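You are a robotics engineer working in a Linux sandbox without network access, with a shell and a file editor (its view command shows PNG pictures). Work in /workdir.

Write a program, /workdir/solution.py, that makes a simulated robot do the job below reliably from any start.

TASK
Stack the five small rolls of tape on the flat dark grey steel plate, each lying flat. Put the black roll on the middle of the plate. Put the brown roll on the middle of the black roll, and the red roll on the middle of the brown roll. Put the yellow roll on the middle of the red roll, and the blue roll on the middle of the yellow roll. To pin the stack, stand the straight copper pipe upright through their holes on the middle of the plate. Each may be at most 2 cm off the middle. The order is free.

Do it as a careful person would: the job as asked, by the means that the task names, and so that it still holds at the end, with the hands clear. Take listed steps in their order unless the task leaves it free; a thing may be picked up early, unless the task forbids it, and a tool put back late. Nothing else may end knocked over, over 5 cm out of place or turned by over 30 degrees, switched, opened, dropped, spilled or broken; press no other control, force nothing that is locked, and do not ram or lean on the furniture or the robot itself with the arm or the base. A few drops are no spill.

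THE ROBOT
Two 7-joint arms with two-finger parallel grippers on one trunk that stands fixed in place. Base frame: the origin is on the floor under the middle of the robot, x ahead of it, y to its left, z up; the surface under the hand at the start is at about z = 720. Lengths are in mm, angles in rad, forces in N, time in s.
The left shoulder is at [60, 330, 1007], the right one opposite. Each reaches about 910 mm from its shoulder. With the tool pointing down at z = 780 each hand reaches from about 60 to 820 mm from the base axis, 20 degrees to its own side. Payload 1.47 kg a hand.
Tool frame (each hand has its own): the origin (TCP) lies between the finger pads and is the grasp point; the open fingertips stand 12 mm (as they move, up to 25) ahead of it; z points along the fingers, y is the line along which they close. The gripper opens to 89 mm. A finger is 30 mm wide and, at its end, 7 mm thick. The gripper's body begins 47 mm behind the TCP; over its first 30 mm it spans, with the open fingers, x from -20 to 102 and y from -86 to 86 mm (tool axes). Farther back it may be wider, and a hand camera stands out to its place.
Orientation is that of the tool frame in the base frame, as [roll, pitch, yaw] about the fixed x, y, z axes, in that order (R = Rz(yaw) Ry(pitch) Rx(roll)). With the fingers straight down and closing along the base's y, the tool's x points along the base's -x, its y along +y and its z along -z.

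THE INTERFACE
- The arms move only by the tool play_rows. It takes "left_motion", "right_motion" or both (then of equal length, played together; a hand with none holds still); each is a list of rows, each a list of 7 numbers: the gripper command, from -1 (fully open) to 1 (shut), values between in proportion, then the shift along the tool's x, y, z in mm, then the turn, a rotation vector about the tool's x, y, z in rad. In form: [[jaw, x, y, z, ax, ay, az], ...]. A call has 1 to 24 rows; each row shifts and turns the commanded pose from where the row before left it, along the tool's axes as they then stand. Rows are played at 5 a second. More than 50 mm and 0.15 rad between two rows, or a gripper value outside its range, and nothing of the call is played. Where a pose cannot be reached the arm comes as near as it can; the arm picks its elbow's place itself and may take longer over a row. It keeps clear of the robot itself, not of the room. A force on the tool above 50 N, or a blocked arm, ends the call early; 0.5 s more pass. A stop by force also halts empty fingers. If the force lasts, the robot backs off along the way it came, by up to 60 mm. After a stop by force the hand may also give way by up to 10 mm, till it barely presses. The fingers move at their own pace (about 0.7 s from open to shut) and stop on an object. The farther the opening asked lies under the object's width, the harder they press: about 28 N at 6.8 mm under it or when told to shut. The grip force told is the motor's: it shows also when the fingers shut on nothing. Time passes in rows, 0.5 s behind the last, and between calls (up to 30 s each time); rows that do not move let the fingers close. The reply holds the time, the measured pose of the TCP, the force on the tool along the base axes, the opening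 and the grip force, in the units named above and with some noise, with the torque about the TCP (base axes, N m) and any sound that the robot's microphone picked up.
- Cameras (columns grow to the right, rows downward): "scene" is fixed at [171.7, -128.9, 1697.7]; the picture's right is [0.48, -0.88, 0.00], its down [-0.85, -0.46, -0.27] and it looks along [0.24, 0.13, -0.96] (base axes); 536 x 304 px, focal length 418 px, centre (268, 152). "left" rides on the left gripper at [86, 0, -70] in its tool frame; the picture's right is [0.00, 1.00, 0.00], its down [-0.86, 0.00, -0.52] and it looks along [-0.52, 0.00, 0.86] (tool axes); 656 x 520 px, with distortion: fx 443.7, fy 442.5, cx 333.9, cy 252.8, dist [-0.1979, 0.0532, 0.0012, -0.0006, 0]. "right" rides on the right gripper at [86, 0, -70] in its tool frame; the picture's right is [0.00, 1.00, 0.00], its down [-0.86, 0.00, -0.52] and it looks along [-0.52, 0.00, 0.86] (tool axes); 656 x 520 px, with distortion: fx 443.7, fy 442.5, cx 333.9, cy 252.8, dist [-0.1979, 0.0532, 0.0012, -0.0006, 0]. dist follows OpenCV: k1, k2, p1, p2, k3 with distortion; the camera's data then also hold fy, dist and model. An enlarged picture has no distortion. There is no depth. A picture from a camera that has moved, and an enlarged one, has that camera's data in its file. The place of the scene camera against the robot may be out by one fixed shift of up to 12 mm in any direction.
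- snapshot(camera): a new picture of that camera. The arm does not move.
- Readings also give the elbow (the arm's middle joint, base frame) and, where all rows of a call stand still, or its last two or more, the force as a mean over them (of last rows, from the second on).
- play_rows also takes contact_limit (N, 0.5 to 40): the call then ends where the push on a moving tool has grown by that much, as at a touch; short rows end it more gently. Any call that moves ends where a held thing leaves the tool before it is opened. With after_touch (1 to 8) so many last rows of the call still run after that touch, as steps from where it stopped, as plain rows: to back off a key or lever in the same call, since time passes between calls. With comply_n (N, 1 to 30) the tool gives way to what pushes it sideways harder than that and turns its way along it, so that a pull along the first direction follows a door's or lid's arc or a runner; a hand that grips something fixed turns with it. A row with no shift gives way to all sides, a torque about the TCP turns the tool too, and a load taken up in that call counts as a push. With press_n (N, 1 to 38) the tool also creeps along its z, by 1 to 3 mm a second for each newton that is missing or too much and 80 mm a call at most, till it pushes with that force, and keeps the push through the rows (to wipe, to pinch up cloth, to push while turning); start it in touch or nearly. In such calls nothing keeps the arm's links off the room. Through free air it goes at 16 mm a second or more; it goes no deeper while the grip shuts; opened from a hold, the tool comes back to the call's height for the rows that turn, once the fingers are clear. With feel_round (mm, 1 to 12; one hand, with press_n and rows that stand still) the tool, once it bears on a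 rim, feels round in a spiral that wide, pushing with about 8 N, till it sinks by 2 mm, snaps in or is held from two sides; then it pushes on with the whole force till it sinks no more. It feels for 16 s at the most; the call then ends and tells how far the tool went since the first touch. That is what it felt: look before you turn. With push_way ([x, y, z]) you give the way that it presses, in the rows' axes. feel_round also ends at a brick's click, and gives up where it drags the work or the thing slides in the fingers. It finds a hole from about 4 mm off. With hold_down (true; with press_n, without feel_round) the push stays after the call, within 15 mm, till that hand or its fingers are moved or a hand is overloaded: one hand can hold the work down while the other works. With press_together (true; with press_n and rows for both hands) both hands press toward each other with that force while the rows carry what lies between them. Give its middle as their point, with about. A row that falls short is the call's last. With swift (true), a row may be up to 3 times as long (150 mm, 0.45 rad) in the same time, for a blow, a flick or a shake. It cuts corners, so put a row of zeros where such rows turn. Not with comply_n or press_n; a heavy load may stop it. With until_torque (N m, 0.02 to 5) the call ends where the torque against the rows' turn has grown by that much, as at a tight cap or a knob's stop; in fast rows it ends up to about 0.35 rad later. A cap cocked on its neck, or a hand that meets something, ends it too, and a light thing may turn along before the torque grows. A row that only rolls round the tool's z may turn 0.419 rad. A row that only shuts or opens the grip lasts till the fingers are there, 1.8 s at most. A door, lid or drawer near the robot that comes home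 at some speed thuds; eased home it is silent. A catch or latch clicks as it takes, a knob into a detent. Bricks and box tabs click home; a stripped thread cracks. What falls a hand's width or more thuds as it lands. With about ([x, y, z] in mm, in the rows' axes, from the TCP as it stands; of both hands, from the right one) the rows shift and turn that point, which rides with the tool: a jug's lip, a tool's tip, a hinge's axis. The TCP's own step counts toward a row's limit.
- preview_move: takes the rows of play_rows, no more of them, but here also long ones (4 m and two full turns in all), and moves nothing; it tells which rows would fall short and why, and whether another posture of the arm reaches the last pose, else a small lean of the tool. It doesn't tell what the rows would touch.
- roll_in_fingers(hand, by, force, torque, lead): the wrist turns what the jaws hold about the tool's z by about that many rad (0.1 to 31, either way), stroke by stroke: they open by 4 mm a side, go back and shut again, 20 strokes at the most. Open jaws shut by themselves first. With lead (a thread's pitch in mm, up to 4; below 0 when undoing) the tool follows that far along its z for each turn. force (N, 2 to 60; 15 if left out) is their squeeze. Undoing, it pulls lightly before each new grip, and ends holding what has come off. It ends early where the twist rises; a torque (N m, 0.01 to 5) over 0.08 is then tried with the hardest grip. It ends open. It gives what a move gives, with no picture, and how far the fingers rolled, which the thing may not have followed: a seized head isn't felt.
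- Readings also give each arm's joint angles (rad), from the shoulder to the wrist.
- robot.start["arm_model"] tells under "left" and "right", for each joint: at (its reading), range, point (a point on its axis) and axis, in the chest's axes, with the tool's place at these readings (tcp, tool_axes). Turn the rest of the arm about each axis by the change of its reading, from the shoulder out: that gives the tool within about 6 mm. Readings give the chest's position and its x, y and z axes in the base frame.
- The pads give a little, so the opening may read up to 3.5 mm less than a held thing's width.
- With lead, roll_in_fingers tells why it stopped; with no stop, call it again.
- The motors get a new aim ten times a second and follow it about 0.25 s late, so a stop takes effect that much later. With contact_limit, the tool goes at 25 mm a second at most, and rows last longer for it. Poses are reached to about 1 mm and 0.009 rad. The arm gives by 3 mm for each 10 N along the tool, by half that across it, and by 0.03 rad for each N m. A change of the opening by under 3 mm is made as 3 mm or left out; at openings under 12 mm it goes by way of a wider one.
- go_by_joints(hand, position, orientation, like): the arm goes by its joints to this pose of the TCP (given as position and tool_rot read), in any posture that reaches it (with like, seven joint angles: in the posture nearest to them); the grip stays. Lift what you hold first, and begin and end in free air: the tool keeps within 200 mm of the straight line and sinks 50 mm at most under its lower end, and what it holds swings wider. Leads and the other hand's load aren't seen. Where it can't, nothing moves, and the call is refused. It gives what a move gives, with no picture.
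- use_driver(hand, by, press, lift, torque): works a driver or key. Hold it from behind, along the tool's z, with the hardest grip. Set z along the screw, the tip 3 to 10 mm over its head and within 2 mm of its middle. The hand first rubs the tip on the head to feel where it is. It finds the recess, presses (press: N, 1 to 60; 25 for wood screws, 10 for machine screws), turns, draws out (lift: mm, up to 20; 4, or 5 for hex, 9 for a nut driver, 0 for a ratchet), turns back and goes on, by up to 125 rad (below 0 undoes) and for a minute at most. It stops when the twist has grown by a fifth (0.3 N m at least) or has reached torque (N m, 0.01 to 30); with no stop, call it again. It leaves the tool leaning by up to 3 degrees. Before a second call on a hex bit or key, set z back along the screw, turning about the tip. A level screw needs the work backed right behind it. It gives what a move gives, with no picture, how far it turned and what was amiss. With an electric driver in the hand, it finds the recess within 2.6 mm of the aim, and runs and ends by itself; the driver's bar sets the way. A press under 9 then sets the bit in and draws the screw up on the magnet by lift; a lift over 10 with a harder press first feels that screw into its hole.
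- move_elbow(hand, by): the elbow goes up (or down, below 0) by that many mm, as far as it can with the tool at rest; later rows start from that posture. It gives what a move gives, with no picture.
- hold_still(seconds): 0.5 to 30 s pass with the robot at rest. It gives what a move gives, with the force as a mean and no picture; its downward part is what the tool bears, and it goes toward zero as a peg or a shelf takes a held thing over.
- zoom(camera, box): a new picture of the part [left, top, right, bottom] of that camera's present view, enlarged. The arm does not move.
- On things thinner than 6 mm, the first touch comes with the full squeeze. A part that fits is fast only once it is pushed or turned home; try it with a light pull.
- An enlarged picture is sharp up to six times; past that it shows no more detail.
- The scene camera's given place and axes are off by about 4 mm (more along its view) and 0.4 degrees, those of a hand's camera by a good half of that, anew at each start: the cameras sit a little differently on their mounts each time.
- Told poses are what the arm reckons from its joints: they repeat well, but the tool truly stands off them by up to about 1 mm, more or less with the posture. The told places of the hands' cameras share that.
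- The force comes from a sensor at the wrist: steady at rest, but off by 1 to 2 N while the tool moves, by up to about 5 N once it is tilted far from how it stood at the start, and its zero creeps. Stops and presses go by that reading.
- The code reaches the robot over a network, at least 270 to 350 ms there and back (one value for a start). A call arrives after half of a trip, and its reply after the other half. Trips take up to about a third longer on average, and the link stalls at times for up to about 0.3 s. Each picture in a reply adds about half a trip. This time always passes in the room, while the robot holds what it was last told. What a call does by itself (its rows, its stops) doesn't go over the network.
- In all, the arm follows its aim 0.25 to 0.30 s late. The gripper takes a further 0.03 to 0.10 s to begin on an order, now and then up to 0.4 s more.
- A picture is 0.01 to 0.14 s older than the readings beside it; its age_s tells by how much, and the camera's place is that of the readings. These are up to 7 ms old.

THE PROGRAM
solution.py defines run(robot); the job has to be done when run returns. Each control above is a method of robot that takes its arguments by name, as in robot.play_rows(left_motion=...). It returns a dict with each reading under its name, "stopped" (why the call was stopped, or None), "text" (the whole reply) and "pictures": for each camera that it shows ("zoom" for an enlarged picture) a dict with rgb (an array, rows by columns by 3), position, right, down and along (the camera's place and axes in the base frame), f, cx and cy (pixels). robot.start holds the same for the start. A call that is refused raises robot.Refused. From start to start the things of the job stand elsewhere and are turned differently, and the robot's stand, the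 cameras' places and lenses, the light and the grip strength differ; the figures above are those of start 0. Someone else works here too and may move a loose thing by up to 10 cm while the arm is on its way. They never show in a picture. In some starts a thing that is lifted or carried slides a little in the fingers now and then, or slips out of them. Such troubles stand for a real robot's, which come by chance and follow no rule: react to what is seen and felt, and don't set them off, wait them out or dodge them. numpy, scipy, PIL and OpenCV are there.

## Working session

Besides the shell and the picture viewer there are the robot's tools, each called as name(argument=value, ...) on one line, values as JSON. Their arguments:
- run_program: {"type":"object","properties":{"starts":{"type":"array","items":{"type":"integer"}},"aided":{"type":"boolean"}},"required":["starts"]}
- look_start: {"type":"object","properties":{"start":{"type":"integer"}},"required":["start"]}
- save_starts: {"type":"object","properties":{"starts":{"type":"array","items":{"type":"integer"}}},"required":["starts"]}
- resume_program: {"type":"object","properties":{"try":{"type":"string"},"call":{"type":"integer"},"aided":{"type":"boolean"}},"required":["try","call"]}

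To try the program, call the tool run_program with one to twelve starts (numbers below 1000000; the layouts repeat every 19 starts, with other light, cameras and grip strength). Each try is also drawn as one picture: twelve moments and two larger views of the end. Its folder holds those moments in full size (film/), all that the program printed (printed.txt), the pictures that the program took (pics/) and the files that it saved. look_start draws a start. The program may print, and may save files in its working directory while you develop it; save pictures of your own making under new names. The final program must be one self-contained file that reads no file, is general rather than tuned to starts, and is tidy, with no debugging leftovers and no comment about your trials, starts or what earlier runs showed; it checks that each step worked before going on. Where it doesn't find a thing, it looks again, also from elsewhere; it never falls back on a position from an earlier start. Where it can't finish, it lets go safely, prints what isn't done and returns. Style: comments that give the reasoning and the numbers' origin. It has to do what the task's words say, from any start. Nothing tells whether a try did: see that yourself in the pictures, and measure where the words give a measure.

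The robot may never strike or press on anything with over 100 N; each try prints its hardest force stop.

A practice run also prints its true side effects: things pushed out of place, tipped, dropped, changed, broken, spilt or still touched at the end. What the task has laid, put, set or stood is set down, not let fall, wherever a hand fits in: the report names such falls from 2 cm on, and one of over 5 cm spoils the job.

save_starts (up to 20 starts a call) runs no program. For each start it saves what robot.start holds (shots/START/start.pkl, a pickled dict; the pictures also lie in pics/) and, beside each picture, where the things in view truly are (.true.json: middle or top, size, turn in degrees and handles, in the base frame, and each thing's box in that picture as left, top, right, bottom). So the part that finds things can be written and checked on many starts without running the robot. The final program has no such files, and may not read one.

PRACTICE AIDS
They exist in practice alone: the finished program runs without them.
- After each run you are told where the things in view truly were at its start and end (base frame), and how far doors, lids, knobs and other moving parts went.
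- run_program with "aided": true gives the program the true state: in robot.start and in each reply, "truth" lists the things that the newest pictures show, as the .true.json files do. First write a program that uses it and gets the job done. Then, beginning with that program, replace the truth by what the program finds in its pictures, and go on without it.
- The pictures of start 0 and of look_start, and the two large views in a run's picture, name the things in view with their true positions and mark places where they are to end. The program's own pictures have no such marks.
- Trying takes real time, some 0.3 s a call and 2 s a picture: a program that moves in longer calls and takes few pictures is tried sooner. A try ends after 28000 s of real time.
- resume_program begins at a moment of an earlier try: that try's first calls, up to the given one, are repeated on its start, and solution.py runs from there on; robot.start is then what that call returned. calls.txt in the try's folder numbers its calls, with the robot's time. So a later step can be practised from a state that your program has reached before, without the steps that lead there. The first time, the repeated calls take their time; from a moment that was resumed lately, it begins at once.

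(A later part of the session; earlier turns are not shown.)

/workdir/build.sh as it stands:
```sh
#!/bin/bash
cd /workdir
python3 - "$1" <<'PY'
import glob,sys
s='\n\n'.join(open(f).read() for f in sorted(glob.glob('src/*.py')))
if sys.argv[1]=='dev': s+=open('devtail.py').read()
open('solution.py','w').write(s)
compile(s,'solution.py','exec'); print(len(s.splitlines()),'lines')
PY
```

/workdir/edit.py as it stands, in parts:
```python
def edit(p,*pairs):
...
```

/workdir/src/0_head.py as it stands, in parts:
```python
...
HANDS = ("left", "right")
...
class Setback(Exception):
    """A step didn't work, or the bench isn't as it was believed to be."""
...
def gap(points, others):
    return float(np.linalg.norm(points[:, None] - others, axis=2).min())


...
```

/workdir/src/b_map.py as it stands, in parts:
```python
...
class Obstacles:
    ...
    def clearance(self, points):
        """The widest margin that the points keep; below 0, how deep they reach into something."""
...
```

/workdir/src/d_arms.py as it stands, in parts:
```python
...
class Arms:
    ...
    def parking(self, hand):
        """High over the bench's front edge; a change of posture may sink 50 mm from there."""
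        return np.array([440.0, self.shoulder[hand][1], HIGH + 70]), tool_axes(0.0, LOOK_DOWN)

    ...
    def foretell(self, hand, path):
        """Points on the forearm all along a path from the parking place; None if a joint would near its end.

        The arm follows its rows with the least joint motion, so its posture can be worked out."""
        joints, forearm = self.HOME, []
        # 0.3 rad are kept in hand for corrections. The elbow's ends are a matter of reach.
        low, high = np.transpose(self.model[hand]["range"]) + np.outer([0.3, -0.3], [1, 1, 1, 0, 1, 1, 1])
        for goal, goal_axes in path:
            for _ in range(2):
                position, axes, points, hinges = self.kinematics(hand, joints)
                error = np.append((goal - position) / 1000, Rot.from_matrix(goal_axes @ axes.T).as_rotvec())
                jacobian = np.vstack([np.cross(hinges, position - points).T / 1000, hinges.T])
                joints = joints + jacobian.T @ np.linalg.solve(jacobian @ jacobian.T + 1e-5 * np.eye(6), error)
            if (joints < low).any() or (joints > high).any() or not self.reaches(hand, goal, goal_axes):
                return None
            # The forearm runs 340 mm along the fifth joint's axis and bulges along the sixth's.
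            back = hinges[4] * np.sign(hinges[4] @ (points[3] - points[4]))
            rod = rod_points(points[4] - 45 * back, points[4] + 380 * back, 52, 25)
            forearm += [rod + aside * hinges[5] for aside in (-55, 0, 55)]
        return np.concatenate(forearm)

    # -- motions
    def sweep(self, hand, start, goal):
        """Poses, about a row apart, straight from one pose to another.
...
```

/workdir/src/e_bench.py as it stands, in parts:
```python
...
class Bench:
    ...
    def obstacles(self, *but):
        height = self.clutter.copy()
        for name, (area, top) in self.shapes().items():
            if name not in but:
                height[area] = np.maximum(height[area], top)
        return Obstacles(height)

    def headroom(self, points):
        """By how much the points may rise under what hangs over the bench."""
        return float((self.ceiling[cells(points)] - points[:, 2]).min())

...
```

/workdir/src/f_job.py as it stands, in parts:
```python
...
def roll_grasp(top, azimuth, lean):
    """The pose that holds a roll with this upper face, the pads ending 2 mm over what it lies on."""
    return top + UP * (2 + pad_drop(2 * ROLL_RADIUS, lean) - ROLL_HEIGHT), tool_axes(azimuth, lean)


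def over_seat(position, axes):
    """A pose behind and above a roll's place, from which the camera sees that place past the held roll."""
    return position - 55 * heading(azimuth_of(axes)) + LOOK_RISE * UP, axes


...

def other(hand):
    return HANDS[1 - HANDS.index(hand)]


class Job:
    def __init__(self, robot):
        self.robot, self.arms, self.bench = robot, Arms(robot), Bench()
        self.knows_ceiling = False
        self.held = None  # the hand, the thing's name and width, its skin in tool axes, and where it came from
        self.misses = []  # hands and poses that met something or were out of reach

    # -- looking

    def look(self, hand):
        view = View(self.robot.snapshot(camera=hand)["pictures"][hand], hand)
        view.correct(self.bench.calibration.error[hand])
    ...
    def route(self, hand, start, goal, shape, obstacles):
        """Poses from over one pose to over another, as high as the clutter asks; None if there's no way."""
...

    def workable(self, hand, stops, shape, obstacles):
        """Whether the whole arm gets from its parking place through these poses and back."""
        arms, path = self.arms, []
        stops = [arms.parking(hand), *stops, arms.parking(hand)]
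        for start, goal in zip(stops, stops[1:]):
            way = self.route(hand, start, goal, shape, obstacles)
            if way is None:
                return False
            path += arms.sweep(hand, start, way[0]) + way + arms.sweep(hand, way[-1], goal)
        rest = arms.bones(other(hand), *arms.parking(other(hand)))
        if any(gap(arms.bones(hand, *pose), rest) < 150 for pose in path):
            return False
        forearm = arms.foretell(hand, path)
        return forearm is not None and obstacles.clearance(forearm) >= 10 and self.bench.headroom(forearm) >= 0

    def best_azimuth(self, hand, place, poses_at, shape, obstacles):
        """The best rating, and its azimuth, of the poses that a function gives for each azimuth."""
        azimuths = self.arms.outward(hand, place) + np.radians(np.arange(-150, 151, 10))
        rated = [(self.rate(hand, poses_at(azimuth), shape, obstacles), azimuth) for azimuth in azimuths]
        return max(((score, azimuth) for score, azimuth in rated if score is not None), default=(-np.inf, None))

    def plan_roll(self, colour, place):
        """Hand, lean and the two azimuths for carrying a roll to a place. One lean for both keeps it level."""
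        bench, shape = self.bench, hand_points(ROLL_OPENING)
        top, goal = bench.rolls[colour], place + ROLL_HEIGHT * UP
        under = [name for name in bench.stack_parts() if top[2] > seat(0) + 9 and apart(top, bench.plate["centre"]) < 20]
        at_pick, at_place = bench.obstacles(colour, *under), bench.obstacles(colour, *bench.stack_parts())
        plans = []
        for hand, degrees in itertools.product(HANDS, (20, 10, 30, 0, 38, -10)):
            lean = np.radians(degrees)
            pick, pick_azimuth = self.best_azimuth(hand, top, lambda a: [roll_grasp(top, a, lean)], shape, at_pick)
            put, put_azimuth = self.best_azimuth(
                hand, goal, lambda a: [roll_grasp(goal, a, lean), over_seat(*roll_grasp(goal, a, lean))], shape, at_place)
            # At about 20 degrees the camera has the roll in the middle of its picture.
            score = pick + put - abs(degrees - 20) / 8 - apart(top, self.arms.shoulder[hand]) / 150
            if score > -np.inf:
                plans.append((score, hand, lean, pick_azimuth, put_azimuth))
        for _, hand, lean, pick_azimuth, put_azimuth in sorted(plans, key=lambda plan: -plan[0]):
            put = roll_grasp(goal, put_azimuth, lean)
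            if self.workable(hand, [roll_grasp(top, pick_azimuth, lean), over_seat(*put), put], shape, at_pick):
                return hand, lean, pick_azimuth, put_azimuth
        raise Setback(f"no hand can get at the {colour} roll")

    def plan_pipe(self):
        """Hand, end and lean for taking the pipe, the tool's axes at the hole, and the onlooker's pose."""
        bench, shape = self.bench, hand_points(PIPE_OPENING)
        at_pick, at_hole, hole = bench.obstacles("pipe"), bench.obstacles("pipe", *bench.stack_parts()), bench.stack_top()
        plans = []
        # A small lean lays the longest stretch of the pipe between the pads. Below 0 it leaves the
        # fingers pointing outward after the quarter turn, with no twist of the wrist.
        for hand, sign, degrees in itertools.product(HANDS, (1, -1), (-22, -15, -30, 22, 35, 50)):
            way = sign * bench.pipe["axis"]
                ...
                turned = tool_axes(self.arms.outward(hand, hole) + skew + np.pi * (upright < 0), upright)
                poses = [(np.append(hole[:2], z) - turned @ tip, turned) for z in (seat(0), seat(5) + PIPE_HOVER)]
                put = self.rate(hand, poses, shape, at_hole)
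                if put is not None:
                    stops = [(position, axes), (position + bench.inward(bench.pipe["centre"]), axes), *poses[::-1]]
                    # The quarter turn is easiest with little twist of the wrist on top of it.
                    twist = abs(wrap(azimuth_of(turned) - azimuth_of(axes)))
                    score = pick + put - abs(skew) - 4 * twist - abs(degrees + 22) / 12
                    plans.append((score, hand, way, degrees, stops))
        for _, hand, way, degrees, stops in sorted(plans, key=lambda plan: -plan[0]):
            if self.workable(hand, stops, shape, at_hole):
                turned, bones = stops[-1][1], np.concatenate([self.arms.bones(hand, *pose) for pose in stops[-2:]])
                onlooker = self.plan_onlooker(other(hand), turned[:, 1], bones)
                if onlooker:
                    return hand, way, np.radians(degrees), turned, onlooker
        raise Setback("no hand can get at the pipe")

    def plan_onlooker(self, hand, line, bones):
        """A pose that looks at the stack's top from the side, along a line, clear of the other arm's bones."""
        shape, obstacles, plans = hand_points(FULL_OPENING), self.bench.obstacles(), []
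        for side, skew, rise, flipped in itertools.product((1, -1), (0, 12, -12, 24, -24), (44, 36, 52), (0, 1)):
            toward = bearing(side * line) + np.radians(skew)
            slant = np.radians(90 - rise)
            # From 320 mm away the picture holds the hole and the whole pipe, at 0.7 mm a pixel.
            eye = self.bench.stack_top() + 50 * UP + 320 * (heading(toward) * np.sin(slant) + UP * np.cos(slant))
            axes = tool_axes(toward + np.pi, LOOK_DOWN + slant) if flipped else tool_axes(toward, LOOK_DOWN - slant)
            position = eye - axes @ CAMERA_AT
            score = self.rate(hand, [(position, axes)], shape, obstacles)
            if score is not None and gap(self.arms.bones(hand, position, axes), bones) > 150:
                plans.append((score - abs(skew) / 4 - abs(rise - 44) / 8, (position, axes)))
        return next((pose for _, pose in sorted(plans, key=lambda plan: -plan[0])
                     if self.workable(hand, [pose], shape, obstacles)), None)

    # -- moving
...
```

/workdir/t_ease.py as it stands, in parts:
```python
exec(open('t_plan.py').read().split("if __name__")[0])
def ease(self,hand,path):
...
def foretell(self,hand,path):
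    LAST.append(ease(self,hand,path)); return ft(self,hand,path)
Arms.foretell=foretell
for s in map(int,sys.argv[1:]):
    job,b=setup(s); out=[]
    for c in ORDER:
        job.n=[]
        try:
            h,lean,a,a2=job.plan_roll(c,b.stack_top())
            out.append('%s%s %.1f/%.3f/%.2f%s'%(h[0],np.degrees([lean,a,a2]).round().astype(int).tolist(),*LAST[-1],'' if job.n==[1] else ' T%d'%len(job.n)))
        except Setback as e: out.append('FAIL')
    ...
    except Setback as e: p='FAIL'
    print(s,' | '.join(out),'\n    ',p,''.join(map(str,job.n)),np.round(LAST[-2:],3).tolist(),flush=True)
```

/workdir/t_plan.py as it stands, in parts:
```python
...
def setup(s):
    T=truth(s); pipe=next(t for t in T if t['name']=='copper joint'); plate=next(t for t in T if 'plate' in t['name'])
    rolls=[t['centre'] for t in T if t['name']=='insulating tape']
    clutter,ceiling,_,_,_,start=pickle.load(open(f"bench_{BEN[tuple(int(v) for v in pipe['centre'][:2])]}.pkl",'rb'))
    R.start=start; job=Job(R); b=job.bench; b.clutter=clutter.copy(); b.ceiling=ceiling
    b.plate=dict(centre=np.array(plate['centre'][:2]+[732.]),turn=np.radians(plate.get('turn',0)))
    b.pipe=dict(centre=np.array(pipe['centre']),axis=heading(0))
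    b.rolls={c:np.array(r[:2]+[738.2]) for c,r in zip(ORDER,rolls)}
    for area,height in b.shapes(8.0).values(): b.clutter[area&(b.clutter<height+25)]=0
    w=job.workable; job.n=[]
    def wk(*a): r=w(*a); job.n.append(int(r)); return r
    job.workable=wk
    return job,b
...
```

```bash
cd /workdir && python3 - <<'EOF'
from edit import edit
edit('src/d_arms.py',
('''        """Points on the forearm all along a path from the parking place; None if a joint would near its end.

        The arm follows its rows with the least joint motion, so its posture can be worked out."""
        joints, forearm = self.HOME, []
''','''        """Points on the forearm all along a path from the parking place, and the most that the joints have to
        turn (rad) for a metre or rad of the tool's motion. None if a joint would near its end.

        The arm follows its rows with the least joint motion, so its posture can be worked out."""
        joints, forearm, gearing = self.HOME, [], 0.0
'''),
('''            # The forearm runs 340 mm''','''            gearing = max(gearing, 1 / np.linalg.svd(jacobian, compute_uv=False)[-1])
            # The forearm runs 340 mm'''),
('''        return np.concatenate(forearm)
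''','''        return np.concatenate(forearm), gearing
'''))
edit('src/f_job.py',
(('    def workable(self','    def best_azimuth'),'''    def effort(self, hand, stops, shape, obstacles):
        """What it costs, in the ratings' units, to take the whole arm from its parking place through these
        poses and back; infinite if that can't be done."""
        arms, path = self.arms, []
        stops = [arms.parking(hand), *stops, arms.parking(hand)]
        for start, goal in zip(stops, stops[1:]):
            way = self.route(hand, start, goal, shape, obstacles)
            if way is None:
                return np.inf
            path += arms.sweep(hand, start, way[0]) + way + arms.sweep(hand, way[-1], goal)
        rest = arms.bones(other(hand), *arms.parking(other(hand)))
        foretold = all(gap(arms.bones(hand, *pose), rest) >= 150 for pose in path) and arms.foretell(hand, path)
        if not foretold or obstacles.clearance(foretold[0]) < 10 or self.bench.headroom(foretold[0]) < 0:
            return np.inf
        # An easy posture has a gearing of 10 to 20. Far above that, the elbow may swing anywhere.
        return np.clip(foretold[1] - 20, 0, 100) / 10

'''),
('''def other(hand):
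    return HANDS[1 - HANDS.index(hand)]
''','''def other(hand):
    return HANDS[1 - HANDS.index(hand)]


def best_plan(plans, cost):
    """Of (rating, plan) pairs, the plan that rates best less its cost, or None. Costs are slow to work out."""
    best_score, best = -np.inf, None
    for rating, plan in sorted(plans, key=lambda pair: -pair[0]):
        if rating <= best_score:
            break
        score = rating - cost(*plan)
        if score > best_score:
            best_score, best = score, plan
    return best
'''),
(('''            if score > -np.inf:
                plans.append((score, hand, lean''','    def plan_pipe'),'''            plans.append((score, (hand, lean, pick_azimuth, put_azimuth)))

        def cost(hand, lean, pick_azimuth, put_azimuth):
            put = roll_grasp(goal, put_azimuth, lean)
            return self.effort(hand, [roll_grasp(top, pick_azimuth, lean), over_seat(*put), put], shape, at_pick)

        plan = best_plan(plans, cost)
        if not plan:
            raise Setback(f"no hand can get at the {colour} roll")
        return plan

'''),
(('''                    plans.append((score, hand, way, degrees, stops))''','    def plan_onlooker'),'''                    plans.append((score, (hand, way, np.radians(degrees), stops)))
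        while True:
            plan = best_plan(plans, lambda hand, way, lean, stops: self.effort(hand, stops, shape, at_hole))
            if not plan:
                raise Setback("no hand can get at the pipe")
            hand, way, lean, stops = plan
            turned, bones = stops[-1][1], np.concatenate([self.arms.bones(hand, *pose) for pose in stops[-2:]])
            onlooker = self.plan_onlooker(other(hand), turned[:, 1], bones)
            if onlooker:
                return hand, way, lean, turned, onlooker
            plans = [pair for pair in plans if pair[1] is not plan]

'''),
('''        return next((pose for _, pose in sorted(plans, key=lambda plan: -plan[0])
                     if self.workable(hand, [pose], shape, obstacles)), None)
''','''        return best_plan(plans, lambda *pose: self.effort(hand, [pose], shape, obstacles))
'''))
s=open('t_plan.py').read().replace("w=job.workable","w=job.effort").replace("job.n.append(int(r))","job.n.append(int(np.isfinite(r)))").replace("job.workable=wk","job.effort=wk"); open('t_plan.py','w').write(s)
s=open('t_ease.py').read()
s=s.replace("Arms.foretell=foretell","""Arms.foretell=foretell
bp=best_plan
def best_plan(plans,cost):
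    r=bp(plans,cost)
    if r: cost(*r)
    return r""").replace("job.n==[1]","job.n==[1,1]").replace("%len(job.n)","%(len(job.n)-1)").replace("np.round(LAST[-2:],3).tolist()","np.round(LAST[-1:],3).tolist()")
open('t_ease.py','w').write(s)
EOF
(python3 t_ease.py 0 1 2 3 4 5 6 7 8 9 > /tmp/e1.txt 2>&1 &  python3 t_ease.py 10 11 12 13 14 15 16 17 18 > /tmp/e2.txt 2>&1; wait); cat /tmp/e1.txt /tmp/e2.txt
```

```text
0 r[0, 6, 24] 1.3/0.127/0.17 T4 | r[20, 55, 24] 1.2/0.115/0.15 | r[30, 14, 24] 1.1/0.047/0.21 T2 | l[10, -50, -38] 1.2/0.054/0.27 T2 | l[20, -62, -38] 1.2/0.065/0.21 T2 
     (left, [1.0, 0.0, 0.0], -0.26, az-98/lean75, ([437.1, -67.5, 1019.8], az-8/lean69)) 1111 [[0.913, 0.125, 0.211]]
1 r[10, 4, 28] 1.2/0.061/0.17 T2 | r[20, 41, 28] 1.1/0.111/0.17 | r[20, 14, 28] 1.3/0.113/0.19 | r[20, 42, 28] 1.3/0.096/0.14 | r[20, 22, 28] 1.3/0.039/0.20 
     (right, [1.0, 0.0, 0.0], -0.38, az88/lean68, ([476.7, -1.1, 995.7], az-2/lean77)) 1111 [[0.8, 0.106, 0.241]]
2 r[10, 5, -14] 1.2/0.060/0.20 T2 | l[20, -17, -32] 1.2/0.132/0.16 | l[20, -43, -32] 1.0/0.112/0.17 | l[20, -44, -32] 1.0/0.034/0.56 | r[20, 23, 26] 1.3/0.072/0.14 
     (right, [1.0, 0.0, 0.0], -0.38, az86/lean68, ([483.2, -26.2, 995.7], az-4/lean77)) 1111 [[0.816, 0.106, 0.228]]
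3 r[10, -3, -8] 1.3/0.052/0.17 T2 | l[20, -26, -34] 1.1/0.111/0.19 | r[10, 18, 12] 1.3/0.052/0.16 T2 | l[20, -23, -34] 1.2/0.110/0.19 | r[20, 20, 22] 1.3/0.046/0.18 
     (left, [1.0, 0.0, 0.0], -0.38, az-64/lean68, ([507.6, -165.6, 995.7], az26/lean77)) 1111 [[0.514, 0.077, 0.273]]
4 r[10, 1, 2] 1.3/0.057/0.16 T2 | l[20, 7, -35] 1.1/0.084/0.19 | r[20, -12, 22] 1.2/0.063/0.28 | r[20, 43, 22] 1.3/0.095/0.13 | r[10, 23, 22] 1.3/0.054/0.16 T2 
     (left, [1.0, 0.0, 0.0], -0.38, az-80/lean68, ([472.3, -117.0, 995.7], az10/lean77)) 1111 [[0.825, 0.064, 0.414]]
5 r[30, 2, 30] 1.0/0.060/0.25 T2 | l[20, 77, -29] 0.6/0.069/0.34 | r[20, 4, 30] 1.2/0.054/0.29 | r[20, 45, 30] 1.2/0.099/0.14 T2 | r[20, 23, 30] 1.3/0.032/0.15 
     (right, [1.0, 0.0, 0.0], -0.38, az90/lean68, ([463.7, 5.7, 995.7], az-0/lean77)) 1111 [[0.78, 0.109, 0.231]]
6 r[20, 20, 27] 1.3/0.062/0.13 | l[20, -14, -33] 1.3/0.137/0.17 | r[20, -71, 27] 0.6/0.068/0.34 | l[20, -24, -33] 1.3/0.097/0.14 | l[20, -54, -33] 1.3/0.069/0.19 T2 
     (right, [1.0, 0.0, 0.0], -0.38, az102/lean68, ([452.4, -81.3, 995.7], az12/lean77)) 1111 [[0.7, 0.127, 0.199]]
7 r[0, 10, 29] 1.3/0.130/0.17 | r[20, 37, 29] 1.0/0.104/0.17 | l[30, -50, -33] 1.0/0.045/0.39 | r[20, 90, 29] 1.2/0.104/0.17 | r[10, 28, 29] 1.3/0.047/0.22 T2 
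     (right, [1.0, 0.0, 0.0], -0.38, az89/lean68, ([428.7, -25.6, 995.7], az-1/lean77)) 1111 [[0.739, 0.116, 0.203]]
8 l[20, -66, -28] 1.0/0.053/0.35 T2 | l[20, -14, -28] 1.3/0.118/0.12 | l[20, -49, -28] 1.0/0.081/0.20 T2 | r[20, 56, 37] 1.1/0.116/0.16 | r[10, 22, 37] 1.3/0.082/0.14 T2 
     (right, [1.0, 0.0, 0.0], -0.38, az97/lean68, ([418.8, 37.9, 1030.3], az-173/lean-23)) 1111 [[1.044, 0.182, 0.105]]
9 r[10, 0, -16] 1.2/0.048/0.18 | l[20, -21, -33] 1.2/0.128/0.17 | r[0, -116, -6] 1.0/0.085/0.25 | l[20, 89, -33] 0.6/0.080/0.28 | r[10, 14, 24] 1.3/0.092/0.16 T2 
     (left, [1.0, 0.0, 0.0], -0.38, az-78/lean68, ([481.5, -99.0, 995.7], az12/lean77)) 1111 [[0.807, 0.06, 0.428]]
10 r[10, -8, 22] 1.2/0.089/0.17 T2 | l[10, 14, -32] 0.9/0.057/0.33 | r[20, -26, 22] 1.2/0.053/0.40 | r[20, 41, 22] 1.3/0.101/0.14 | r[20, 15, 22] 1.3/0.031/0.15 
     (left, [1.0, 0.0, 0.0], -0.38, az-77/lean68, ([534.4, -107.4, 1019.8], az13/lean69)) 11111 [[1.048, 0.061, 0.429]]
11 r[10, 9, 28] 1.2/0.050/0.18 | l[20, -43, -29] 1.2/0.103/0.17 | r[20, 12, 28] 1.3/0.069/0.14 | r[20, 48, 28] 1.3/0.087/0.15 | r[20, 33, 28] 1.2/0.088/0.15 
     (right, [1.0, 0.0, 0.0], -0.38, az88/lean68, ([486.8, -2.1, 995.7], az-2/lean77)) 1111 [[0.816, 0.104, 0.247]]
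12 r[0, 21, 32] 1.2/0.126/0.18 T4 | r[20, 65, 32] 1.1/0.114/0.18 | r[20, 16, 32] 1.3/0.040/0.14 | r[20, 70, 32] 1.2/0.118/0.12 T2 | l[20, -62, -31] 1.2/0.048/0.28 
     (right, [1.0, 0.0, 0.0], -0.38, az92/lean68, ([421.7, -0.3, 995.7], az2/lean77)) 1111 [[0.722, 0.116, 0.214]]
13 r[10, -1, 4] 1.3/0.038/0.18 | l[10, 7, -35] 1.1/0.102/0.21 | r[20, -38, 24] 0.5/0.040/0.45 | r[20, 45, 24] 1.2/0.099/0.13 T2 | r[10, 13, 24] 1.3/0.088/0.14 T2 
     (left, [1.0, 0.0, 0.0], -0.38, az-95/lean68, ([463.3, -60.0, 995.7], az-5/lean77)) 1111 [[0.771, 0.106, 0.274]]
14 l[20, -65, -36] 1.2/0.063/0.27 | l[20, 13, -36] 1.2/0.037/0.47 | r[20, 19, 29] 1.3/0.046/0.17 | l[20, -22, -36] 1.3/0.044/0.16 | l[20, -63, -36] 1.2/0.052/0.25 
     (right, [1.0, 0.0, 0.0], -0.38, az89/lean68, ([417.6, -41.4, 1019.8], az-1/lean69)) 1111 [[0.938, 0.128, 0.171]]
15 r[10, 54, 22] 1.1/0.066/0.33 T2 | r[20, 34, 22] 1.1/0.124/0.16 | r[20, 15, 22] 1.3/0.091/0.14 | l[20, 76, -33] 0.6/0.070/0.31 | r[10, 7, 22] 1.3/0.081/0.19 T2 
     (left, [1.0, 0.0, 0.0], -0.38, az-78/lean68, ([534.3, -110.7, 1019.8], az12/lean69)) 11111 [[1.047, 0.06, 0.427]]
16 r[30, 6, 24] 1.1/0.053/0.20 T2 | l[20, -40, -30] 1.1/0.070/0.27 | r[20, 11, 24] 1.3/0.129/0.15 | l[20, -21, -30] 1.2/0.109/0.19 | r[20, 39, 24] 1.1/0.062/0.25 
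     (right, [1.0, 0.0, 0.0], -0.38, az84/lean68, ([520.6, -23.6, 995.7], az-6/lean77)) 1111 [[0.869, 0.098, 0.25]]
17 r[20, 3, 25] 1.2/0.035/0.15 | l[20, -14, -30] 1.1/0.114/0.19 | r[20, -9, 25] 1.2/0.070/0.26 | r[20, 46, 25] 1.3/0.094/0.15 | r[20, 43, 25] 1.1/0.041/0.35 
     (right, [1.0, 0.0, 0.0], -0.38, az85/lean68, ([515.5, -22.6, 995.7], az-5/lean77)) 1111 [[0.862, 0.099, 0.247]]
18 l[20, -61, -30] 1.1/0.068/0.20 T2 | r[20, 66, 27] 1.1/0.126/0.17 | r[20, 17, 27] 1.3/0.081/0.14 | r[20, 54, 27] 1.3/0.067/0.19 T2 | r[10, 27, 27] 1.3/0.072/0.18 T2 
     (right, [1.0, 0.0, 0.0], -0.38, az87/lean68, ([485.0, -15.4, 995.7], az-3/lean77)) 1111 [[0.815, 0.104, 0.249]]
```

```bash
cd /workdir && ./build.sh dev
```

```text
1796 lines
```

run_program(starts=[3,4,8,9,12,15], aided=true)

```text
start 3: the program ran to its end; ended at 366 s after 169 calls; force stops 0; side effects: none; picture: runs/009_start3/film.png
truly, at the start (base frame, mm): insulating tape middle [395.0, -350.0, 729.0], turned -143.0 degrees; steel wall plate middle [671.0, -87.0, 726.0], turned 93.0 degrees; insulating tape middle [708.0, 141.0, 729.0], turned 42.0 degrees; insulating tape middle [385.0, -225.0, 729.0], turned -120.0 degrees; insulating tape middle [620.0, 91.0, 729.0], turned -96.0 degrees; insulating tape middle [469.0, -178.0, 729.0], turned -89.0 degrees; copper joint middle [393.0, 70.0, 731.0], turned -90.0 degrees; additive bottle middle [449.0, -471.0, 805.0], turned -132.0 degrees; duct tape middle [480.0, -20.0, 743.0], turned -125.0 degrees; large brass nipple middle [420.0, 245.0, 745.0], turned -30.0 degrees; brass elbow middle [395.0, -70.0, 735.0], turned -134.0 degrees; large waste socket middle [570.0, 270.0, 768.0], turned -152.0 degrees; medium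 brass nipple middle [480.0, 270.0, 740.0], turned 10.0 degrees; large brass nipple middle [400.0, 290.0, 745.0], turned -50.0 degrees; medium brass nipple middle [460.0, 320.0, 740.0], turned -10.0 degrees; large brass nipple middle [390.0, 335.0, 745.0], turned -70.0 degrees
truly, at the end (base frame, mm): insulating tape middle [671.0, -87.0, 741.0], turned -128.0 degrees; steel wall plate middle [671.0, -87.0, 726.0], turned 93.0 degrees; insulating tape middle [672.0, -88.0, 759.0], turned 24.0 degrees; insulating tape middle [672.0, -87.0, 777.0], turned -120.0 degrees; insulating tape middle [673.0, -88.0, 796.0], turned -107.0 degrees; insulating tape middle [672.0, -87.0, 814.0], turned -87.0 degrees; copper joint middle [670.0, -87.0, 792.0], turned 26.0 degrees; additive bottle middle [539.0, -381.0, 805.0], turned -132.0 degrees; additive bottle middle [449.0, -471.0, 805.0], turned -132.0 degrees; large brass nipple middle [390.0, 335.0, 745.0], turned -70.0 degrees; large brass nipple middle [400.0, 290.0, 745.0], turned -50.0 degrees; medium brass nipple middle [460.0, 320.0, 740.0], turned -10.0 degrees; large waste socket middle [570.0, 270.0, 768.0], turned -152.0 degrees; medium brass nipple middle [400.0, 375.0, 740.0], turned -90.0 degrees; paper tape middle [650.0, 430.0, 831.0], turned -152.0 degrees; large brass nipple middle [420.0, 245.0, 745.0], turned -30.0 degrees
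Done: five rolls stacked and pinned.

start 4: the program ran to its end; ended at 852 s after 399 calls; force stops 0; side effects: none; picture: runs/009_start4/film.png
truly, at the start (base frame, mm): insulating tape middle [400.0, -322.0, 729.0], turned -40.0 degrees; steel wall plate middle [651.0, -86.0, 726.0], turned -2.0 degrees; insulating tape middle [679.0, 188.0, 729.0], turned -25.0 degrees; insulating tape middle [514.0, -268.0, 729.0], turned -42.0 degrees; insulating tape middle [525.0, 98.0, 729.0], turned -27.0 degrees; insulating tape middle [382.0, -196.0, 729.0], turned -130.0 degrees; copper joint middle [393.0, 70.0, 731.0], turned -90.0 degrees; additive bottle middle [539.0, -381.0, 805.0], turned -132.0 degrees; duct tape middle [480.0, -20.0, 743.0], turned -125.0 degrees; large waste socket middle [570.0, 270.0, 768.0], turned -152.0 degrees; flux tin middle [710.0, -280.0, 835.0], turned -130.0 degrees; large brass nipple middle [420.0, 245.0, 745.0], turned -30.0 degrees; medium brass nipple middle [480.0, 270.0, 740.0], turned 10.0 degrees; additive bottle middle [449.0, -471.0, 805.0], turned -132.0 degrees; brass elbow middle [395.0, -70.0, 735.0], turned -134.0 degrees; large brass nipple middle [400.0, 290.0, 745.0], turned -50.0 degrees
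truly, at the end (base frame, mm): insulating tape middle [652.0, -87.0, 741.0], turned -19.0 degrees; steel wall plate middle [651.0, -86.0, 726.0], turned -2.0 degrees; insulating tape middle [652.0, -87.0, 759.0], turned -106.0 degrees; insulating tape middle [652.0, -86.0, 777.0], turned -7.0 degrees; insulating tape middle [653.0, -87.0, 796.0], turned -36.0 degrees; insulating tape middle [652.0, -86.0, 814.0], turned -131.0 degrees; copper joint middle [651.0, -88.0, 792.0], turned 18.0 degrees; additive bottle middle [539.0, -381.0, 805.0], turned -132.0 degrees; additive bottle middle [449.0, -471.0, 805.0], turned -132.0 degrees; large brass nipple middle [390.0, 335.0, 745.0], turned -70.0 degrees; large brass nipple middle [400.0, 290.0, 745.0], turned -50.0 degrees; medium brass nipple middle [460.0, 320.0, 740.0], turned -10.0 degrees; large waste socket middle [570.0, 270.0, 768.0], turned -152.0 degrees; medium brass nipple middle [400.0, 375.0, 740.0], turned -90.0 degrees; large brass nipple middle [420.0, 245.0, 745.0], turned -30.0 degrees; medium brass nipple middle [480.0, 270.0, 740.0], turned 10.0 degrees
Setback: the brown roll isn't held as it should be
Setback: the pipe isn't held as it should be
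Setback: no hand can get at the pipe
Setback: the pipe isn't held as it should be
Setback: the right hand didn't get to [685.  19. 841.]
Done: five rolls stacked and pinned.

start 8: the program ran to its end; ended at 532 s after 253 calls; force stops 1, the hardest at 52 N; side effects: none; picture: runs/009_start8/film.png
truly, at the start (base frame, mm): insulating tape middle [356.0, -324.0, 729.0], turned -102.0 degrees; steel wall plate middle [570.0, 57.0, 726.0], turned -89.0 degrees; insulating tape middle [643.0, 185.0, 729.0], turned 151.0 degrees; insulating tape middle [539.0, -229.0, 729.0], turned -179.0 degrees; insulating tape middle [557.0, 176.0, 729.0], turned -8.0 degrees; insulating tape middle [414.0, -189.0, 729.0], turned 122.0 degrees; copper joint middle [343.0, 70.0, 731.0], turned -90.0 degrees; additive bottle middle [489.0, -381.0, 805.0], turned -132.0 degrees; flux tin middle [660.0, -280.0, 835.0], turned -130.0 degrees; small carton middle [660.0, -283.0, 760.0], turned -110.0 degrees; spray can middle [660.0, -505.0, 840.0], turned -135.0 degrees; additive bottle middle [399.0, -471.0, 805.0], turned -132.0 degrees; solder tin middle [800.0, -280.0, 785.0], turned -152.0 degrees; large waste socket middle [520.0, 270.0, 768.0], turned -152.0 degrees; copper tee middle [762.0, -412.0, 732.0], turned -134.0 degrees; duct tape middle [430.0, -20.0, 743.0], turned -125.0 degrees
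truly, at the end (base frame, mm): insulating tape middle [570.0, 57.0, 741.0], turned 131.0 degrees; steel wall plate middle [570.0, 57.0, 726.0], turned -89.0 degrees; insulating tape middle [571.0, 56.0, 759.0], turned 89.0 degrees; insulating tape middle [572.0, 57.0, 777.0], turned -164.0 degrees; insulating tape middle [572.0, 58.0, 796.0], turned -23.0 degrees; insulating tape middle [571.0, 57.0, 814.0], turned 136.0 degrees; copper joint middle [572.0, 58.0, 792.0], turned -173.0 degrees; additive bottle middle [489.0, -381.0, 805.0], turned -132.0 degrees; paper tape middle [600.0, 430.0, 831.0], turned -152.0 degrees; additive bottle middle [399.0, -471.0, 805.0], turned -132.0 degrees; large waste socket middle [520.0, 270.0, 768.0], turned -152.0 degrees; small carton middle [600.0, 427.0, 808.0], turned -140.0 degrees; flux tin middle [660.0, -280.0, 835.0], turned -130.0 degrees; medium brass nipple middle [410.0, 320.0, 740.0], turned -10.0 degrees; medium brass nipple middle [430.0, 270.0, 740.0], turned 10.0 degrees; large brass nipple middle [350.0, 290.0, 745.0], turned -50.0 degrees
Setback: the black roll isn't held as it should be
Done: five rolls stacked and pinned.

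start 9: the program ran to its end; ended at 368 s after 178 calls; force stops 0; side effects: none; picture: runs/009_start9/film.png
truly, at the start (base frame, mm): insulating tape middle [392.0, -328.0, 729.0], turned 126.0 degrees; steel wall plate middle [659.0, -62.0, 726.0], turned -95.0 degrees; insulating tape middle [687.0, 93.0, 729.0], turned -159.0 degrees; insulating tape middle [677.0, -396.0, 729.0], turned -85.0 degrees; insulating tape middle [659.0, 216.0, 729.0], turned -44.0 degrees; insulating tape middle [432.0, -235.0, 729.0], turned -21.0 degrees; copper joint middle [393.0, 70.0, 731.0], turned -90.0 degrees; additive bottle middle [539.0, -381.0, 805.0], turned -132.0 degrees; flux tin middle [710.0, -280.0, 835.0], turned -130.0 degrees; duct tape middle [480.0, -20.0, 743.0], turned -125.0 degrees; additive bottle middle [449.0, -471.0, 805.0], turned -132.0 degrees; small carton middle [710.0, -283.0, 760.0], turned -110.0 degrees; brass elbow middle [395.0, -70.0, 735.0], turned -134.0 degrees; large brass nipple middle [420.0, 245.0, 745.0], turned -30.0 degrees; large waste socket middle [570.0, 270.0, 768.0], turned -152.0 degrees; medium brass nipple middle [480.0, 270.0, 740.0], turned 10.0 degrees
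truly, at the end (base frame, mm): insulating tape middle [660.0, -63.0, 741.0], turned 150.0 degrees; steel wall plate middle [659.0, -62.0, 726.0], turned -95.0 degrees; insulating tape middle [661.0, -64.0, 759.0], turned -167.0 degrees; insulating tape middle [661.0, -63.0, 777.0], turned 52.0 degrees; insulating tape middle [661.0, -64.0, 796.0], turned -176.0 degrees; insulating tape middle [662.0, -64.0, 814.0], turned -11.0 degrees; copper joint middle [661.0, -63.0, 792.0], turned 13.0 degrees; additive bottle middle [539.0, -381.0, 805.0], turned -132.0 degrees; additive bottle middle [449.0, -471.0, 805.0], turned -132.0 degrees; large brass nipple middle [390.0, 335.0, 745.0], turned -70.0 degrees; large brass nipple middle [400.0, 290.0, 745.0], turned -50.0 degrees; medium brass nipple middle [460.0, 320.0, 740.0], turned -10.0 degrees; large waste socket middle [570.0, 270.0, 768.0], turned -152.0 degrees; medium brass nipple middle [400.0, 375.0, 740.0], turned -90.0 degrees; large brass nipple middle [420.0, 245.0, 745.0], turned -30.0 degrees; paper tape middle [650.0, 430.0, 831.0], turned -152.0 degrees
Done: five rolls stacked and pinned.

start 12: the program ran to its end; ended at 402 s after 194 calls; force stops 0; side effects: none; picture: runs/009_start12/film.png
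truly, at the start (base frame, mm): insulating tape middle [362.0, -327.0, 729.0], turned -134.0 degrees; steel wall plate middle [603.0, 5.0, 726.0], turned -7.0 degrees; insulating tape middle [578.0, 182.0, 729.0], turned -32.0 degrees; insulating tape middle [457.0, -216.0, 729.0], turned -13.0 degrees; insulating tape middle [472.0, 163.0, 729.0], turned 71.0 degrees; insulating tape middle [327.0, -162.0, 729.0], turned 153.0 degrees; copper joint middle [343.0, 70.0, 731.0], turned -90.0 degrees; large waste socket middle [520.0, 270.0, 768.0], turned -152.0 degrees; medium brass nipple middle [430.0, 270.0, 740.0], turned 10.0 degrees; large brass nipple middle [370.0, 245.0, 745.0], turned -30.0 degrees; medium brass nipple middle [410.0, 320.0, 740.0], turned -10.0 degrees; duct tape middle [430.0, -20.0, 743.0], turned -125.0 degrees; gas cartridge middle [780.0, 180.0, 822.0], turned -120.0 degrees; additive bottle middle [489.0, -381.0, 805.0], turned -132.0 degrees; small carton middle [600.0, 427.0, 808.0], turned -140.0 degrees; small carton middle [600.0, 430.0, 782.0], turned -144.0 degrees
truly, at the end (base frame, mm): insulating tape middle [604.0, 5.0, 741.0], turned -122.0 degrees; steel wall plate middle [603.0, 5.0, 726.0], turned -7.0 degrees; insulating tape middle [603.0, 4.0, 759.0], turned -74.0 degrees; insulating tape middle [603.0, 3.0, 777.0], turned 3.0 degrees; insulating tape middle [603.0, 1.0, 796.0], turned 43.0 degrees; insulating tape middle [603.0, 2.0, 814.0], turned -178.0 degrees; copper joint middle [603.0, 5.0, 792.0], turned -106.0 degrees; additive bottle middle [489.0, -381.0, 805.0], turned -132.0 degrees; additive bottle middle [399.0, -471.0, 805.0], turned -132.0 degrees; large waste socket middle [520.0, 270.0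, 768.0], turned -152.0 degrees; flux tin middle [660.0, -280.0, 835.0], turned -130.0 degrees; medium brass nipple middle [430.0, 270.0, 740.0], turned 10.0 degrees; large brass nipple middle [370.0, 245.0, 745.0], turned -30.0 degrees; small carton middle [600.0, 430.0, 782.0], turned -144.0 degrees; spray can middle [660.0, -505.0, 840.0], turned -135.0 degrees; small carton middle [600.0, 424.0, 742.0], turned -136.0 degrees
Done: five rolls stacked and pinned.

start 15: the program ran to its end; ended at 359 s after 172 calls; force stops 0; side effects: none; picture: runs/009_start15/film.png
truly, at the start (base frame, mm): insulating tape middle [437.0, -303.0, 729.0], turned -91.0 degrees; steel wall plate middle [693.0, -76.0, 726.0], turned 152.0 degrees; insulating tape middle [655.0, 73.0, 729.0], turned 172.0 degrees; insulating tape middle [551.0, -195.0, 729.0], turned -3.0 degrees; insulating tape middle [663.0, 179.0, 729.0], turned 39.0 degrees; insulating tape middle [444.0, -214.0, 729.0], turned -40.0 degrees; copper joint middle [443.0, 70.0, 731.0], turned -90.0 degrees; additive bottle middle [589.0, -381.0, 805.0], turned -132.0 degrees; additive bottle middle [499.0, -471.0, 805.0], turned -132.0 degrees; large brass nipple middle [470.0, 245.0, 745.0], turned -30.0 degrees; flux tin middle [760.0, -280.0, 835.0], turned -130.0 degrees; large brass nipple middle [450.0, 290.0, 745.0], turned -50.0 degrees; brass elbow middle [445.0, -70.0, 735.0], turned -134.0 degrees; medium brass nipple middle [530.0, 270.0, 740.0], turned 10.0 degrees; duct tape middle [530.0, -20.0, 743.0], turned -125.0 degrees; large waste socket middle [620.0, 270.0, 768.0], turned -152.0 degrees
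truly, at the end (base frame, mm): insulating tape middle [692.0, -75.0, 741.0], turned -118.0 degrees; steel wall plate middle [693.0, -76.0, 726.0], turned 152.0 degrees; insulating tape middle [693.0, -75.0, 759.0], turned 159.0 degrees; insulating tape middle [693.0, -75.0, 777.0], turned 4.0 degrees; insulating tape middle [694.0, -77.0, 796.0], turned -70.0 degrees; insulating tape middle [694.0, -75.0, 814.0], turned -25.0 degrees; copper joint middle [691.0, -77.0, 792.0], turned 13.0 degrees; additive bottle middle [499.0, -471.0, 805.0], turned -132.0 degrees; additive bottle middle [589.0, -381.0, 805.0], turned -132.0 degrees; large brass nipple middle [440.0, 335.0, 745.0], turned -70.0 degrees; large brass nipple middle [450.0, 290.0, 745.0], turned -50.0 degrees; large brass nipple middle [470.0, 245.0, 745.0], turned -30.0 degrees; medium brass nipple middle [510.0, 320.0, 740.0], turned -10.0 degrees; medium brass nipple middle [530.0, 270.0, 740.0], turned 10.0 degrees; large waste socket middle [620.0, 270.0, 768.0], turned -152.0 degrees; small carton middle [700.0, 430.0, 782.0], turned -144.0 degrees
Done: five rolls stacked and pinned.
```

```bash
cd /workdir; grep -n -E "STOP|NOTE| ! |let_go|survey|plan_pipe" runs/009_start*/dbg.txt | cut -c1-260
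```

```text
runs/009_start12/dbg.txt:7:   82 survey (0) -> None {black:[362.4, -327.0, 738.2], brown:[578.4, 179.9, 738.2], red:[457.3, -216.6, 738.2], yellow:[472.4, 161.2, 738.2], blue:[327.6, -162.3, 738.2]} {centre:[603.2, 3.1, 732.0], turn:3.04, score:3.89} {centre:[
runs/009_start12/dbg.txt:23:   STOP call 77 stopped in row 10 (right hand): the force on the tool changed by as much as
runs/009_start12/dbg.txt:41:   STOP call 93 stopped in row 10 (right hand): the force on the tool changed by as much as
runs/009_start12/dbg.txt:60:   STOP call 108 stopped in row 9 (right hand): the force on the tool changed by as much as 
runs/009_start12/dbg.txt:80:   STOP call 126 stopped in row 10 (left hand): the force on the tool changed by as much as 
runs/009_start12/dbg.txt:99:   STOP call 142 stopped in row 9 (left hand): the force on the tool changed by as much as w
runs/009_start12/dbg.txt:105:  283 plan_pipe () -> (right, [1.0, -0.0, 0.0], -0.38, az91/lean68, ([421.7, -3.3, 995.7], az1/lean77))
runs/009_start12/dbg.txt:113:  314 plan_pipe () -> (left, [1.0, -0.0, 0.0], -0.26, az-91/lean75, ([421.7, 4.9, 995.7], az-1/lean77))
runs/009_start12/dbg.txt:118:  334 plan_pipe () -> (right, [1.0, -0.07, -0.0], -0.38, az91/lean68, ([421.7, -3.3, 995.7], az1/lean77))
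runs/009_start12/dbg.txt:132:   STOP call 187 stopped in row 17 (right hand): the force on the tool changed by as much as
runs/009_start15/dbg.txt:6:   83 survey (0) -> None {black:[437.0, -303.4, 738.2], brown:[654.7, 72.1, 738.2], red:[550.9, -195.9, 738.2], yellow:[662.5, 178.1, 738.2], blue:[443.9, -214.7, 738.2]} {centre:[693.2, -77.7, 732.0], turn:2.65, score:3.94} {centre:
runs/009_start15/dbg.txt:27:   STOP call 80 stopped in row 9 (right hand): the force on the tool changed by as much as 
runs/009_start15/dbg.txt:46:   STOP call 96 stopped in row 10 (right hand): the force on the tool changed by as much as
runs/009_start15/dbg.txt:64:   STOP call 109 stopped in row 10 (right hand): the force on the tool changed by as much as
runs/009_start15/dbg.txt:84:   STOP call 129 stopped in row 10 (left hand): the force on the tool changed by as much as 
runs/009_start15/dbg.txt:103:   STOP call 146 stopped in row 10 (right hand): the force on the tool changed by as much as
runs/009_start15/dbg.txt:109:  302 plan_pipe () -> (left, [1.0, 0.0, 0.0], -0.38, az-78/lean68, ([534.1, -111.0, 1019.8], az12/lean69))
runs/009_start15/dbg.txt:120:   STOP call 166 stopped in row 13 (left hand): the force on the tool changed by as much as 
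runs/009_start3/dbg.txt:7:   91 survey (0) -> None {black:[394.1, -348.8, 738.2], brown:[706.9, 141.1, 738.2], red:[384.3, -224.2, 738.2], yellow:[619.0, 91.2, 738.2], blue:[468.3, -177.7, 738.2]} {centre:[669.9, -86.6, 732.0], turn:1.64, score:3.87} {centre:[
runs/009_start3/dbg.txt:23:   STOP call 77 stopped in row 9 (right hand): the force on the tool changed by as much as 
runs/009_start3/dbg.txt:42:   STOP call 94 stopped in row 10 (left hand): the force on the tool changed by as much as 
runs/009_start3/dbg.txt:65:   STOP call 110 stopped in row 10 (right hand): the force on the tool changed by as much as
runs/009_start3/dbg.txt:83:   STOP call 125 stopped in row 10 (left hand): the force on the tool changed by as much as 
runs/009_start3/dbg.txt:101:   STOP call 141 stopped in row 9 (right hand): the force on the tool changed by as much as 
runs/009_start3/dbg.txt:108:  304 plan_pipe () -> (left, [1.0, 0.0, 0.0], -0.38, az-64/lean68, ([507.6, -165.5, 995.7], az26/lean77))
runs/009_start3/dbg.txt:120:   STOP call 163 stopped in row 16 (left hand): the force on the tool changed by as much as 
runs/009_start4/dbg.txt:7:   90 survey (0) -> None {black:[400.3, -320.8, 738.2], brown:[679.4, 187.8, 738.2], red:[514.5, -267.2, 738.2], yellow:[525.5, 98.1, 738.2], blue:[382.6, -195.3, 738.2]} {centre:[651.4, -85.5, 732.0], turn:3.11, score:3.94} {centre:[
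runs/009_start4/dbg.txt:23:   STOP call 76 stopped in row 9 (right hand): the force on the tool changed by as much as 
runs/009_start4/dbg.txt:35:   STOP call 85 stopped in row 11 (left hand): the held thing left the tool; the commanded 
runs/009_start4/dbg.txt:36: ! travel (left, [606.3, -53.9, 822.3], az-35/lean20) -> the brown roll isn't held as it should be
runs/009_start4/dbg.txt:37:  180 let_go () -> None
runs/009_start4/dbg.txt:40:  225 survey (1) -> None {black:[652.0, -86.4, 750.2], brown:[620.3, 5.1, 738.2], red:[514.3, -267.2, 738.2], yellow:[525.5, 98.1, 738.2], blue:[382.6, -195.3, 738.2]} {centre:[651.0, -85.5, 732.0], turn:3.11, score:3.93} {centre:[39
runs/009_start4/dbg.txt:57:   STOP call 142 stopped in row 10 (right hand): the force on the tool changed by as much as
runs/009_start4/dbg.txt:76:   STOP call 157 stopped in row 9 (right hand): the force on the tool changed by as much as 
runs/009_start4/dbg.txt:95:   STOP call 172 stopped in row 10 (left hand): the force on the tool changed by as much as 
runs/009_start4/dbg.txt:113:   STOP call 188 stopped in row 8 (right hand): the force on the tool changed by as much as 
runs/009_start4/dbg.txt:119:  403 plan_pipe () -> (left, [-1.0, 0.0, -0.0], -0.26, az-5/lean75, ([636.2, -266.8, 995.7], az85/lean77))
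runs/009_start4/dbg.txt:125:   STOP call 199 stopped in row 9 (left hand): the held thing left the tool; the commanded p
runs/009_start4/dbg.txt:126: ! travel (left, [597.4, 69.9, 749.5], az-0/lean-15) -> the pipe isn't held as it should be
runs/009_start4/dbg.txt:127:  423 let_go () -> None
runs/009_start4/dbg.txt:129:  470 survey (2) -> None {blue:[652.2, -86.1, 823.0], black:[652.1, -86.2, 750.2], brown:[651.8, -86.1, 768.4], red:[651.5, -85.8, 786.6], yellow:[652.6, -85.9, 804.8]} {centre:[651.8, -85.8, 732.0], turn:3.11, score:3.93} {centre:[
runs/009_start4/dbg.txt:134: ! plan_pipe () -> no hand can get at the pipe
runs/009_start4/dbg.txt:135:  511 let_go () -> None
runs/009_start4/dbg.txt:136:  554 survey (3) -> None {blue:[652.2, -85.8, 823.0], black:[651.9, -86.0, 750.2], brown:[651.6, -85.9, 768.4], red:[651.3, -85.6, 786.6], yellow:[652.4, -85.8, 804.8]} {centre:[651.6, -85.7, 732.0], turn:3.11, score:3.93} {centre:[
runs/009_start4/dbg.txt:141:  596 plan_pipe () -> (left, [-1.0, -0.01, -0.0], -0.26, az-5/lean75, ([636.5, -267.0, 995.7], az85/lean77))
runs/009_start4/dbg.txt:148:   STOP call 290 stopped in row 9 (left hand): the held thing left the tool; the commanded p
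runs/009_start4/dbg.txt:149:   NOTE call 290 heard: thud
runs/009_start4/dbg.txt:150: ! travel (left, [633.8, -84.8, 966.6], az-5/lean75) -> the pipe isn't held as it should be
runs/009_start4/dbg.txt:151:  618 let_go () -> None
runs/009_start4/dbg.txt:153:  663 survey (4) -> None {blue:[652.3, -85.7, 823.0], black:[651.9, -85.8, 750.2], brown:[651.6, -85.8, 768.4], red:[651.2, -85.4, 786.6], yellow:[652.4, -85.6, 804.8]} {centre:[651.5, -85.5, 732.0], turn:3.11, score:3.94} {centre:[
runs/009_start4/dbg.txt:158:  709 plan_pipe () -> (right, [0.99, -0.14, -0.0], -0.38, az52/lean68, ([509.1, 24.5, 995.7], az-38/lean77))
runs/009_start4/dbg.txt:159: ! travel (right, [684.6, 19.0, 841.1], az172/lean15) -> the right hand didn't get to [685.  19. 841.]
runs/009_start4/dbg.txt:160:  709 let_go () -> None
runs/009_start4/dbg.txt:161:  750 survey (5) -> None {blue:[652.2, -86.0, 823.0], black:[652.0, -86.5, 750.2], brown:[651.8, -86.4, 768.4], red:[651.4, -86.1, 786.6], yellow:[652.5, -86.2, 804.8]} {centre:[651.7, -86.2, 732.0], turn:3.11, score:3.93} {centre:[
runs/009_start4/dbg.txt:166:  791 plan_pipe () -> (left, [0.99, -0.14, -0.0], 0.38, az100/lean-68, ([474.0, -117.7, 995.7], az10/lean77))
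runs/009_start4/dbg.txt:180:   STOP call 393 stopped in row 13 (left hand): the force on the tool changed by as much as 
runs/009_start8/dbg.txt:6:   85 survey (0) -> None {black:[354.6, -324.5, 738.2], brown:[642.4, 184.8, 738.2], red:[537.7, -229.5, 738.2], yellow:[556.2, 176.1, 738.2], blue:[412.6, -189.4, 738.2]} {centre:[569.2, 57.1, 732.0], turn:1.61, score:3.94} {centre:[
runs/009_start8/dbg.txt:27:   STOP call 84 stopped in row 10 (right hand): the force on the tool changed by as much as
runs/009_start8/dbg.txt:43:   STOP call 97 stopped in row 7 (left hand): the held thing left the tool; the commanded p
runs/009_start8/dbg.txt:44:   NOTE call 97 heard: thud
runs/009_start8/dbg.txt:45:   STOP call 100 stopped in row 2 (left hand): the force on the tool passed its limit at 52 
runs/009_start8/dbg.txt:46: ! set_roll_down (left, black, [569.2, 57.1, 732.0], az-28/lean20) -> the black roll isn't held as it should be
runs/009_start8/dbg.txt:47:  209 let_go () -> None
runs/009_start8/dbg.txt:49:  251 survey (1) -> None {black:[588.2, 68.6, 750.2], brown:[642.5, 184.8, 738.2], red:[537.7, -229.5, 738.2], yellow:[556.2, 176.0, 738.2], blue:[412.7, -189.6, 738.2]} {centre:[569.1, 56.7, 732.0], turn:1.61, score:3.93} {centre:[3
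runs/009_start8/dbg.txt:65:   STOP call 156 stopped in row 9 (left hand): the force on the tool changed by as much as w
runs/009_start8/dbg.txt:83:   STOP call 171 stopped in row 10 (left hand): the force on the tool changed by as much as 
runs/009_start8/dbg.txt:104:   STOP call 191 stopped in row 10 (right hand): the force on the tool changed by as much as
runs/009_start8/dbg.txt:123:   STOP call 207 stopped in row 10 (right hand): the force on the tool changed by as much as
runs/009_start8/dbg.txt:141:   STOP call 223 stopped in row 8 (right hand): the force on the tool changed by as much as 
runs/009_start8/dbg.txt:147:  461 plan_pipe () -> (right, [1.0, 0.0, -0.0], -0.38, az97/lean68, ([419.1, 37.6, 1030.3], az-173/lean-23))
runs/009_start8/dbg.txt:159:   STOP call 246 stopped in row 13 (right hand): the force on the tool changed by as much as
runs/009_start9/dbg.txt:7:   84 survey (0) -> None {black:[391.3, -328.5, 738.2], brown:[686.7, 91.5, 738.2], red:[676.0, -396.6, 738.2], yellow:[659.1, 214.3, 738.2], blue:[431.4, -236.0, 738.2]} {centre:[658.2, -63.5, 732.0], turn:1.50, score:3.95} {centre:[
runs/009_start9/dbg.txt:23:   STOP call 76 stopped in row 8 (right hand): the force on the tool changed by as much as 
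runs/009_start9/dbg.txt:48:   STOP call 96 stopped in row 9 (left hand): the force on the tool changed by as much as w
runs/009_start9/dbg.txt:68:   STOP call 117 stopped in row 10 (right hand): the force on the tool changed by as much as
runs/009_start9/dbg.txt:87:   STOP call 133 stopped in row 9 (left hand): the force on the tool changed by as much as w
runs/009_start9/dbg.txt:106:   STOP call 148 stopped in row 10 (right hand): the force on the tool changed by as much as
runs/009_start9/dbg.txt:112:  307 plan_pipe () -> (left, [1.0, -0.0, 0.0], -0.38, az-78/lean68, ([482.8, -101.2, 995.7], az12/lean77))
runs/009_start9/dbg.txt:126:   STOP call 172 stopped in row 13 (left hand): the force on the tool changed by as much as 
```

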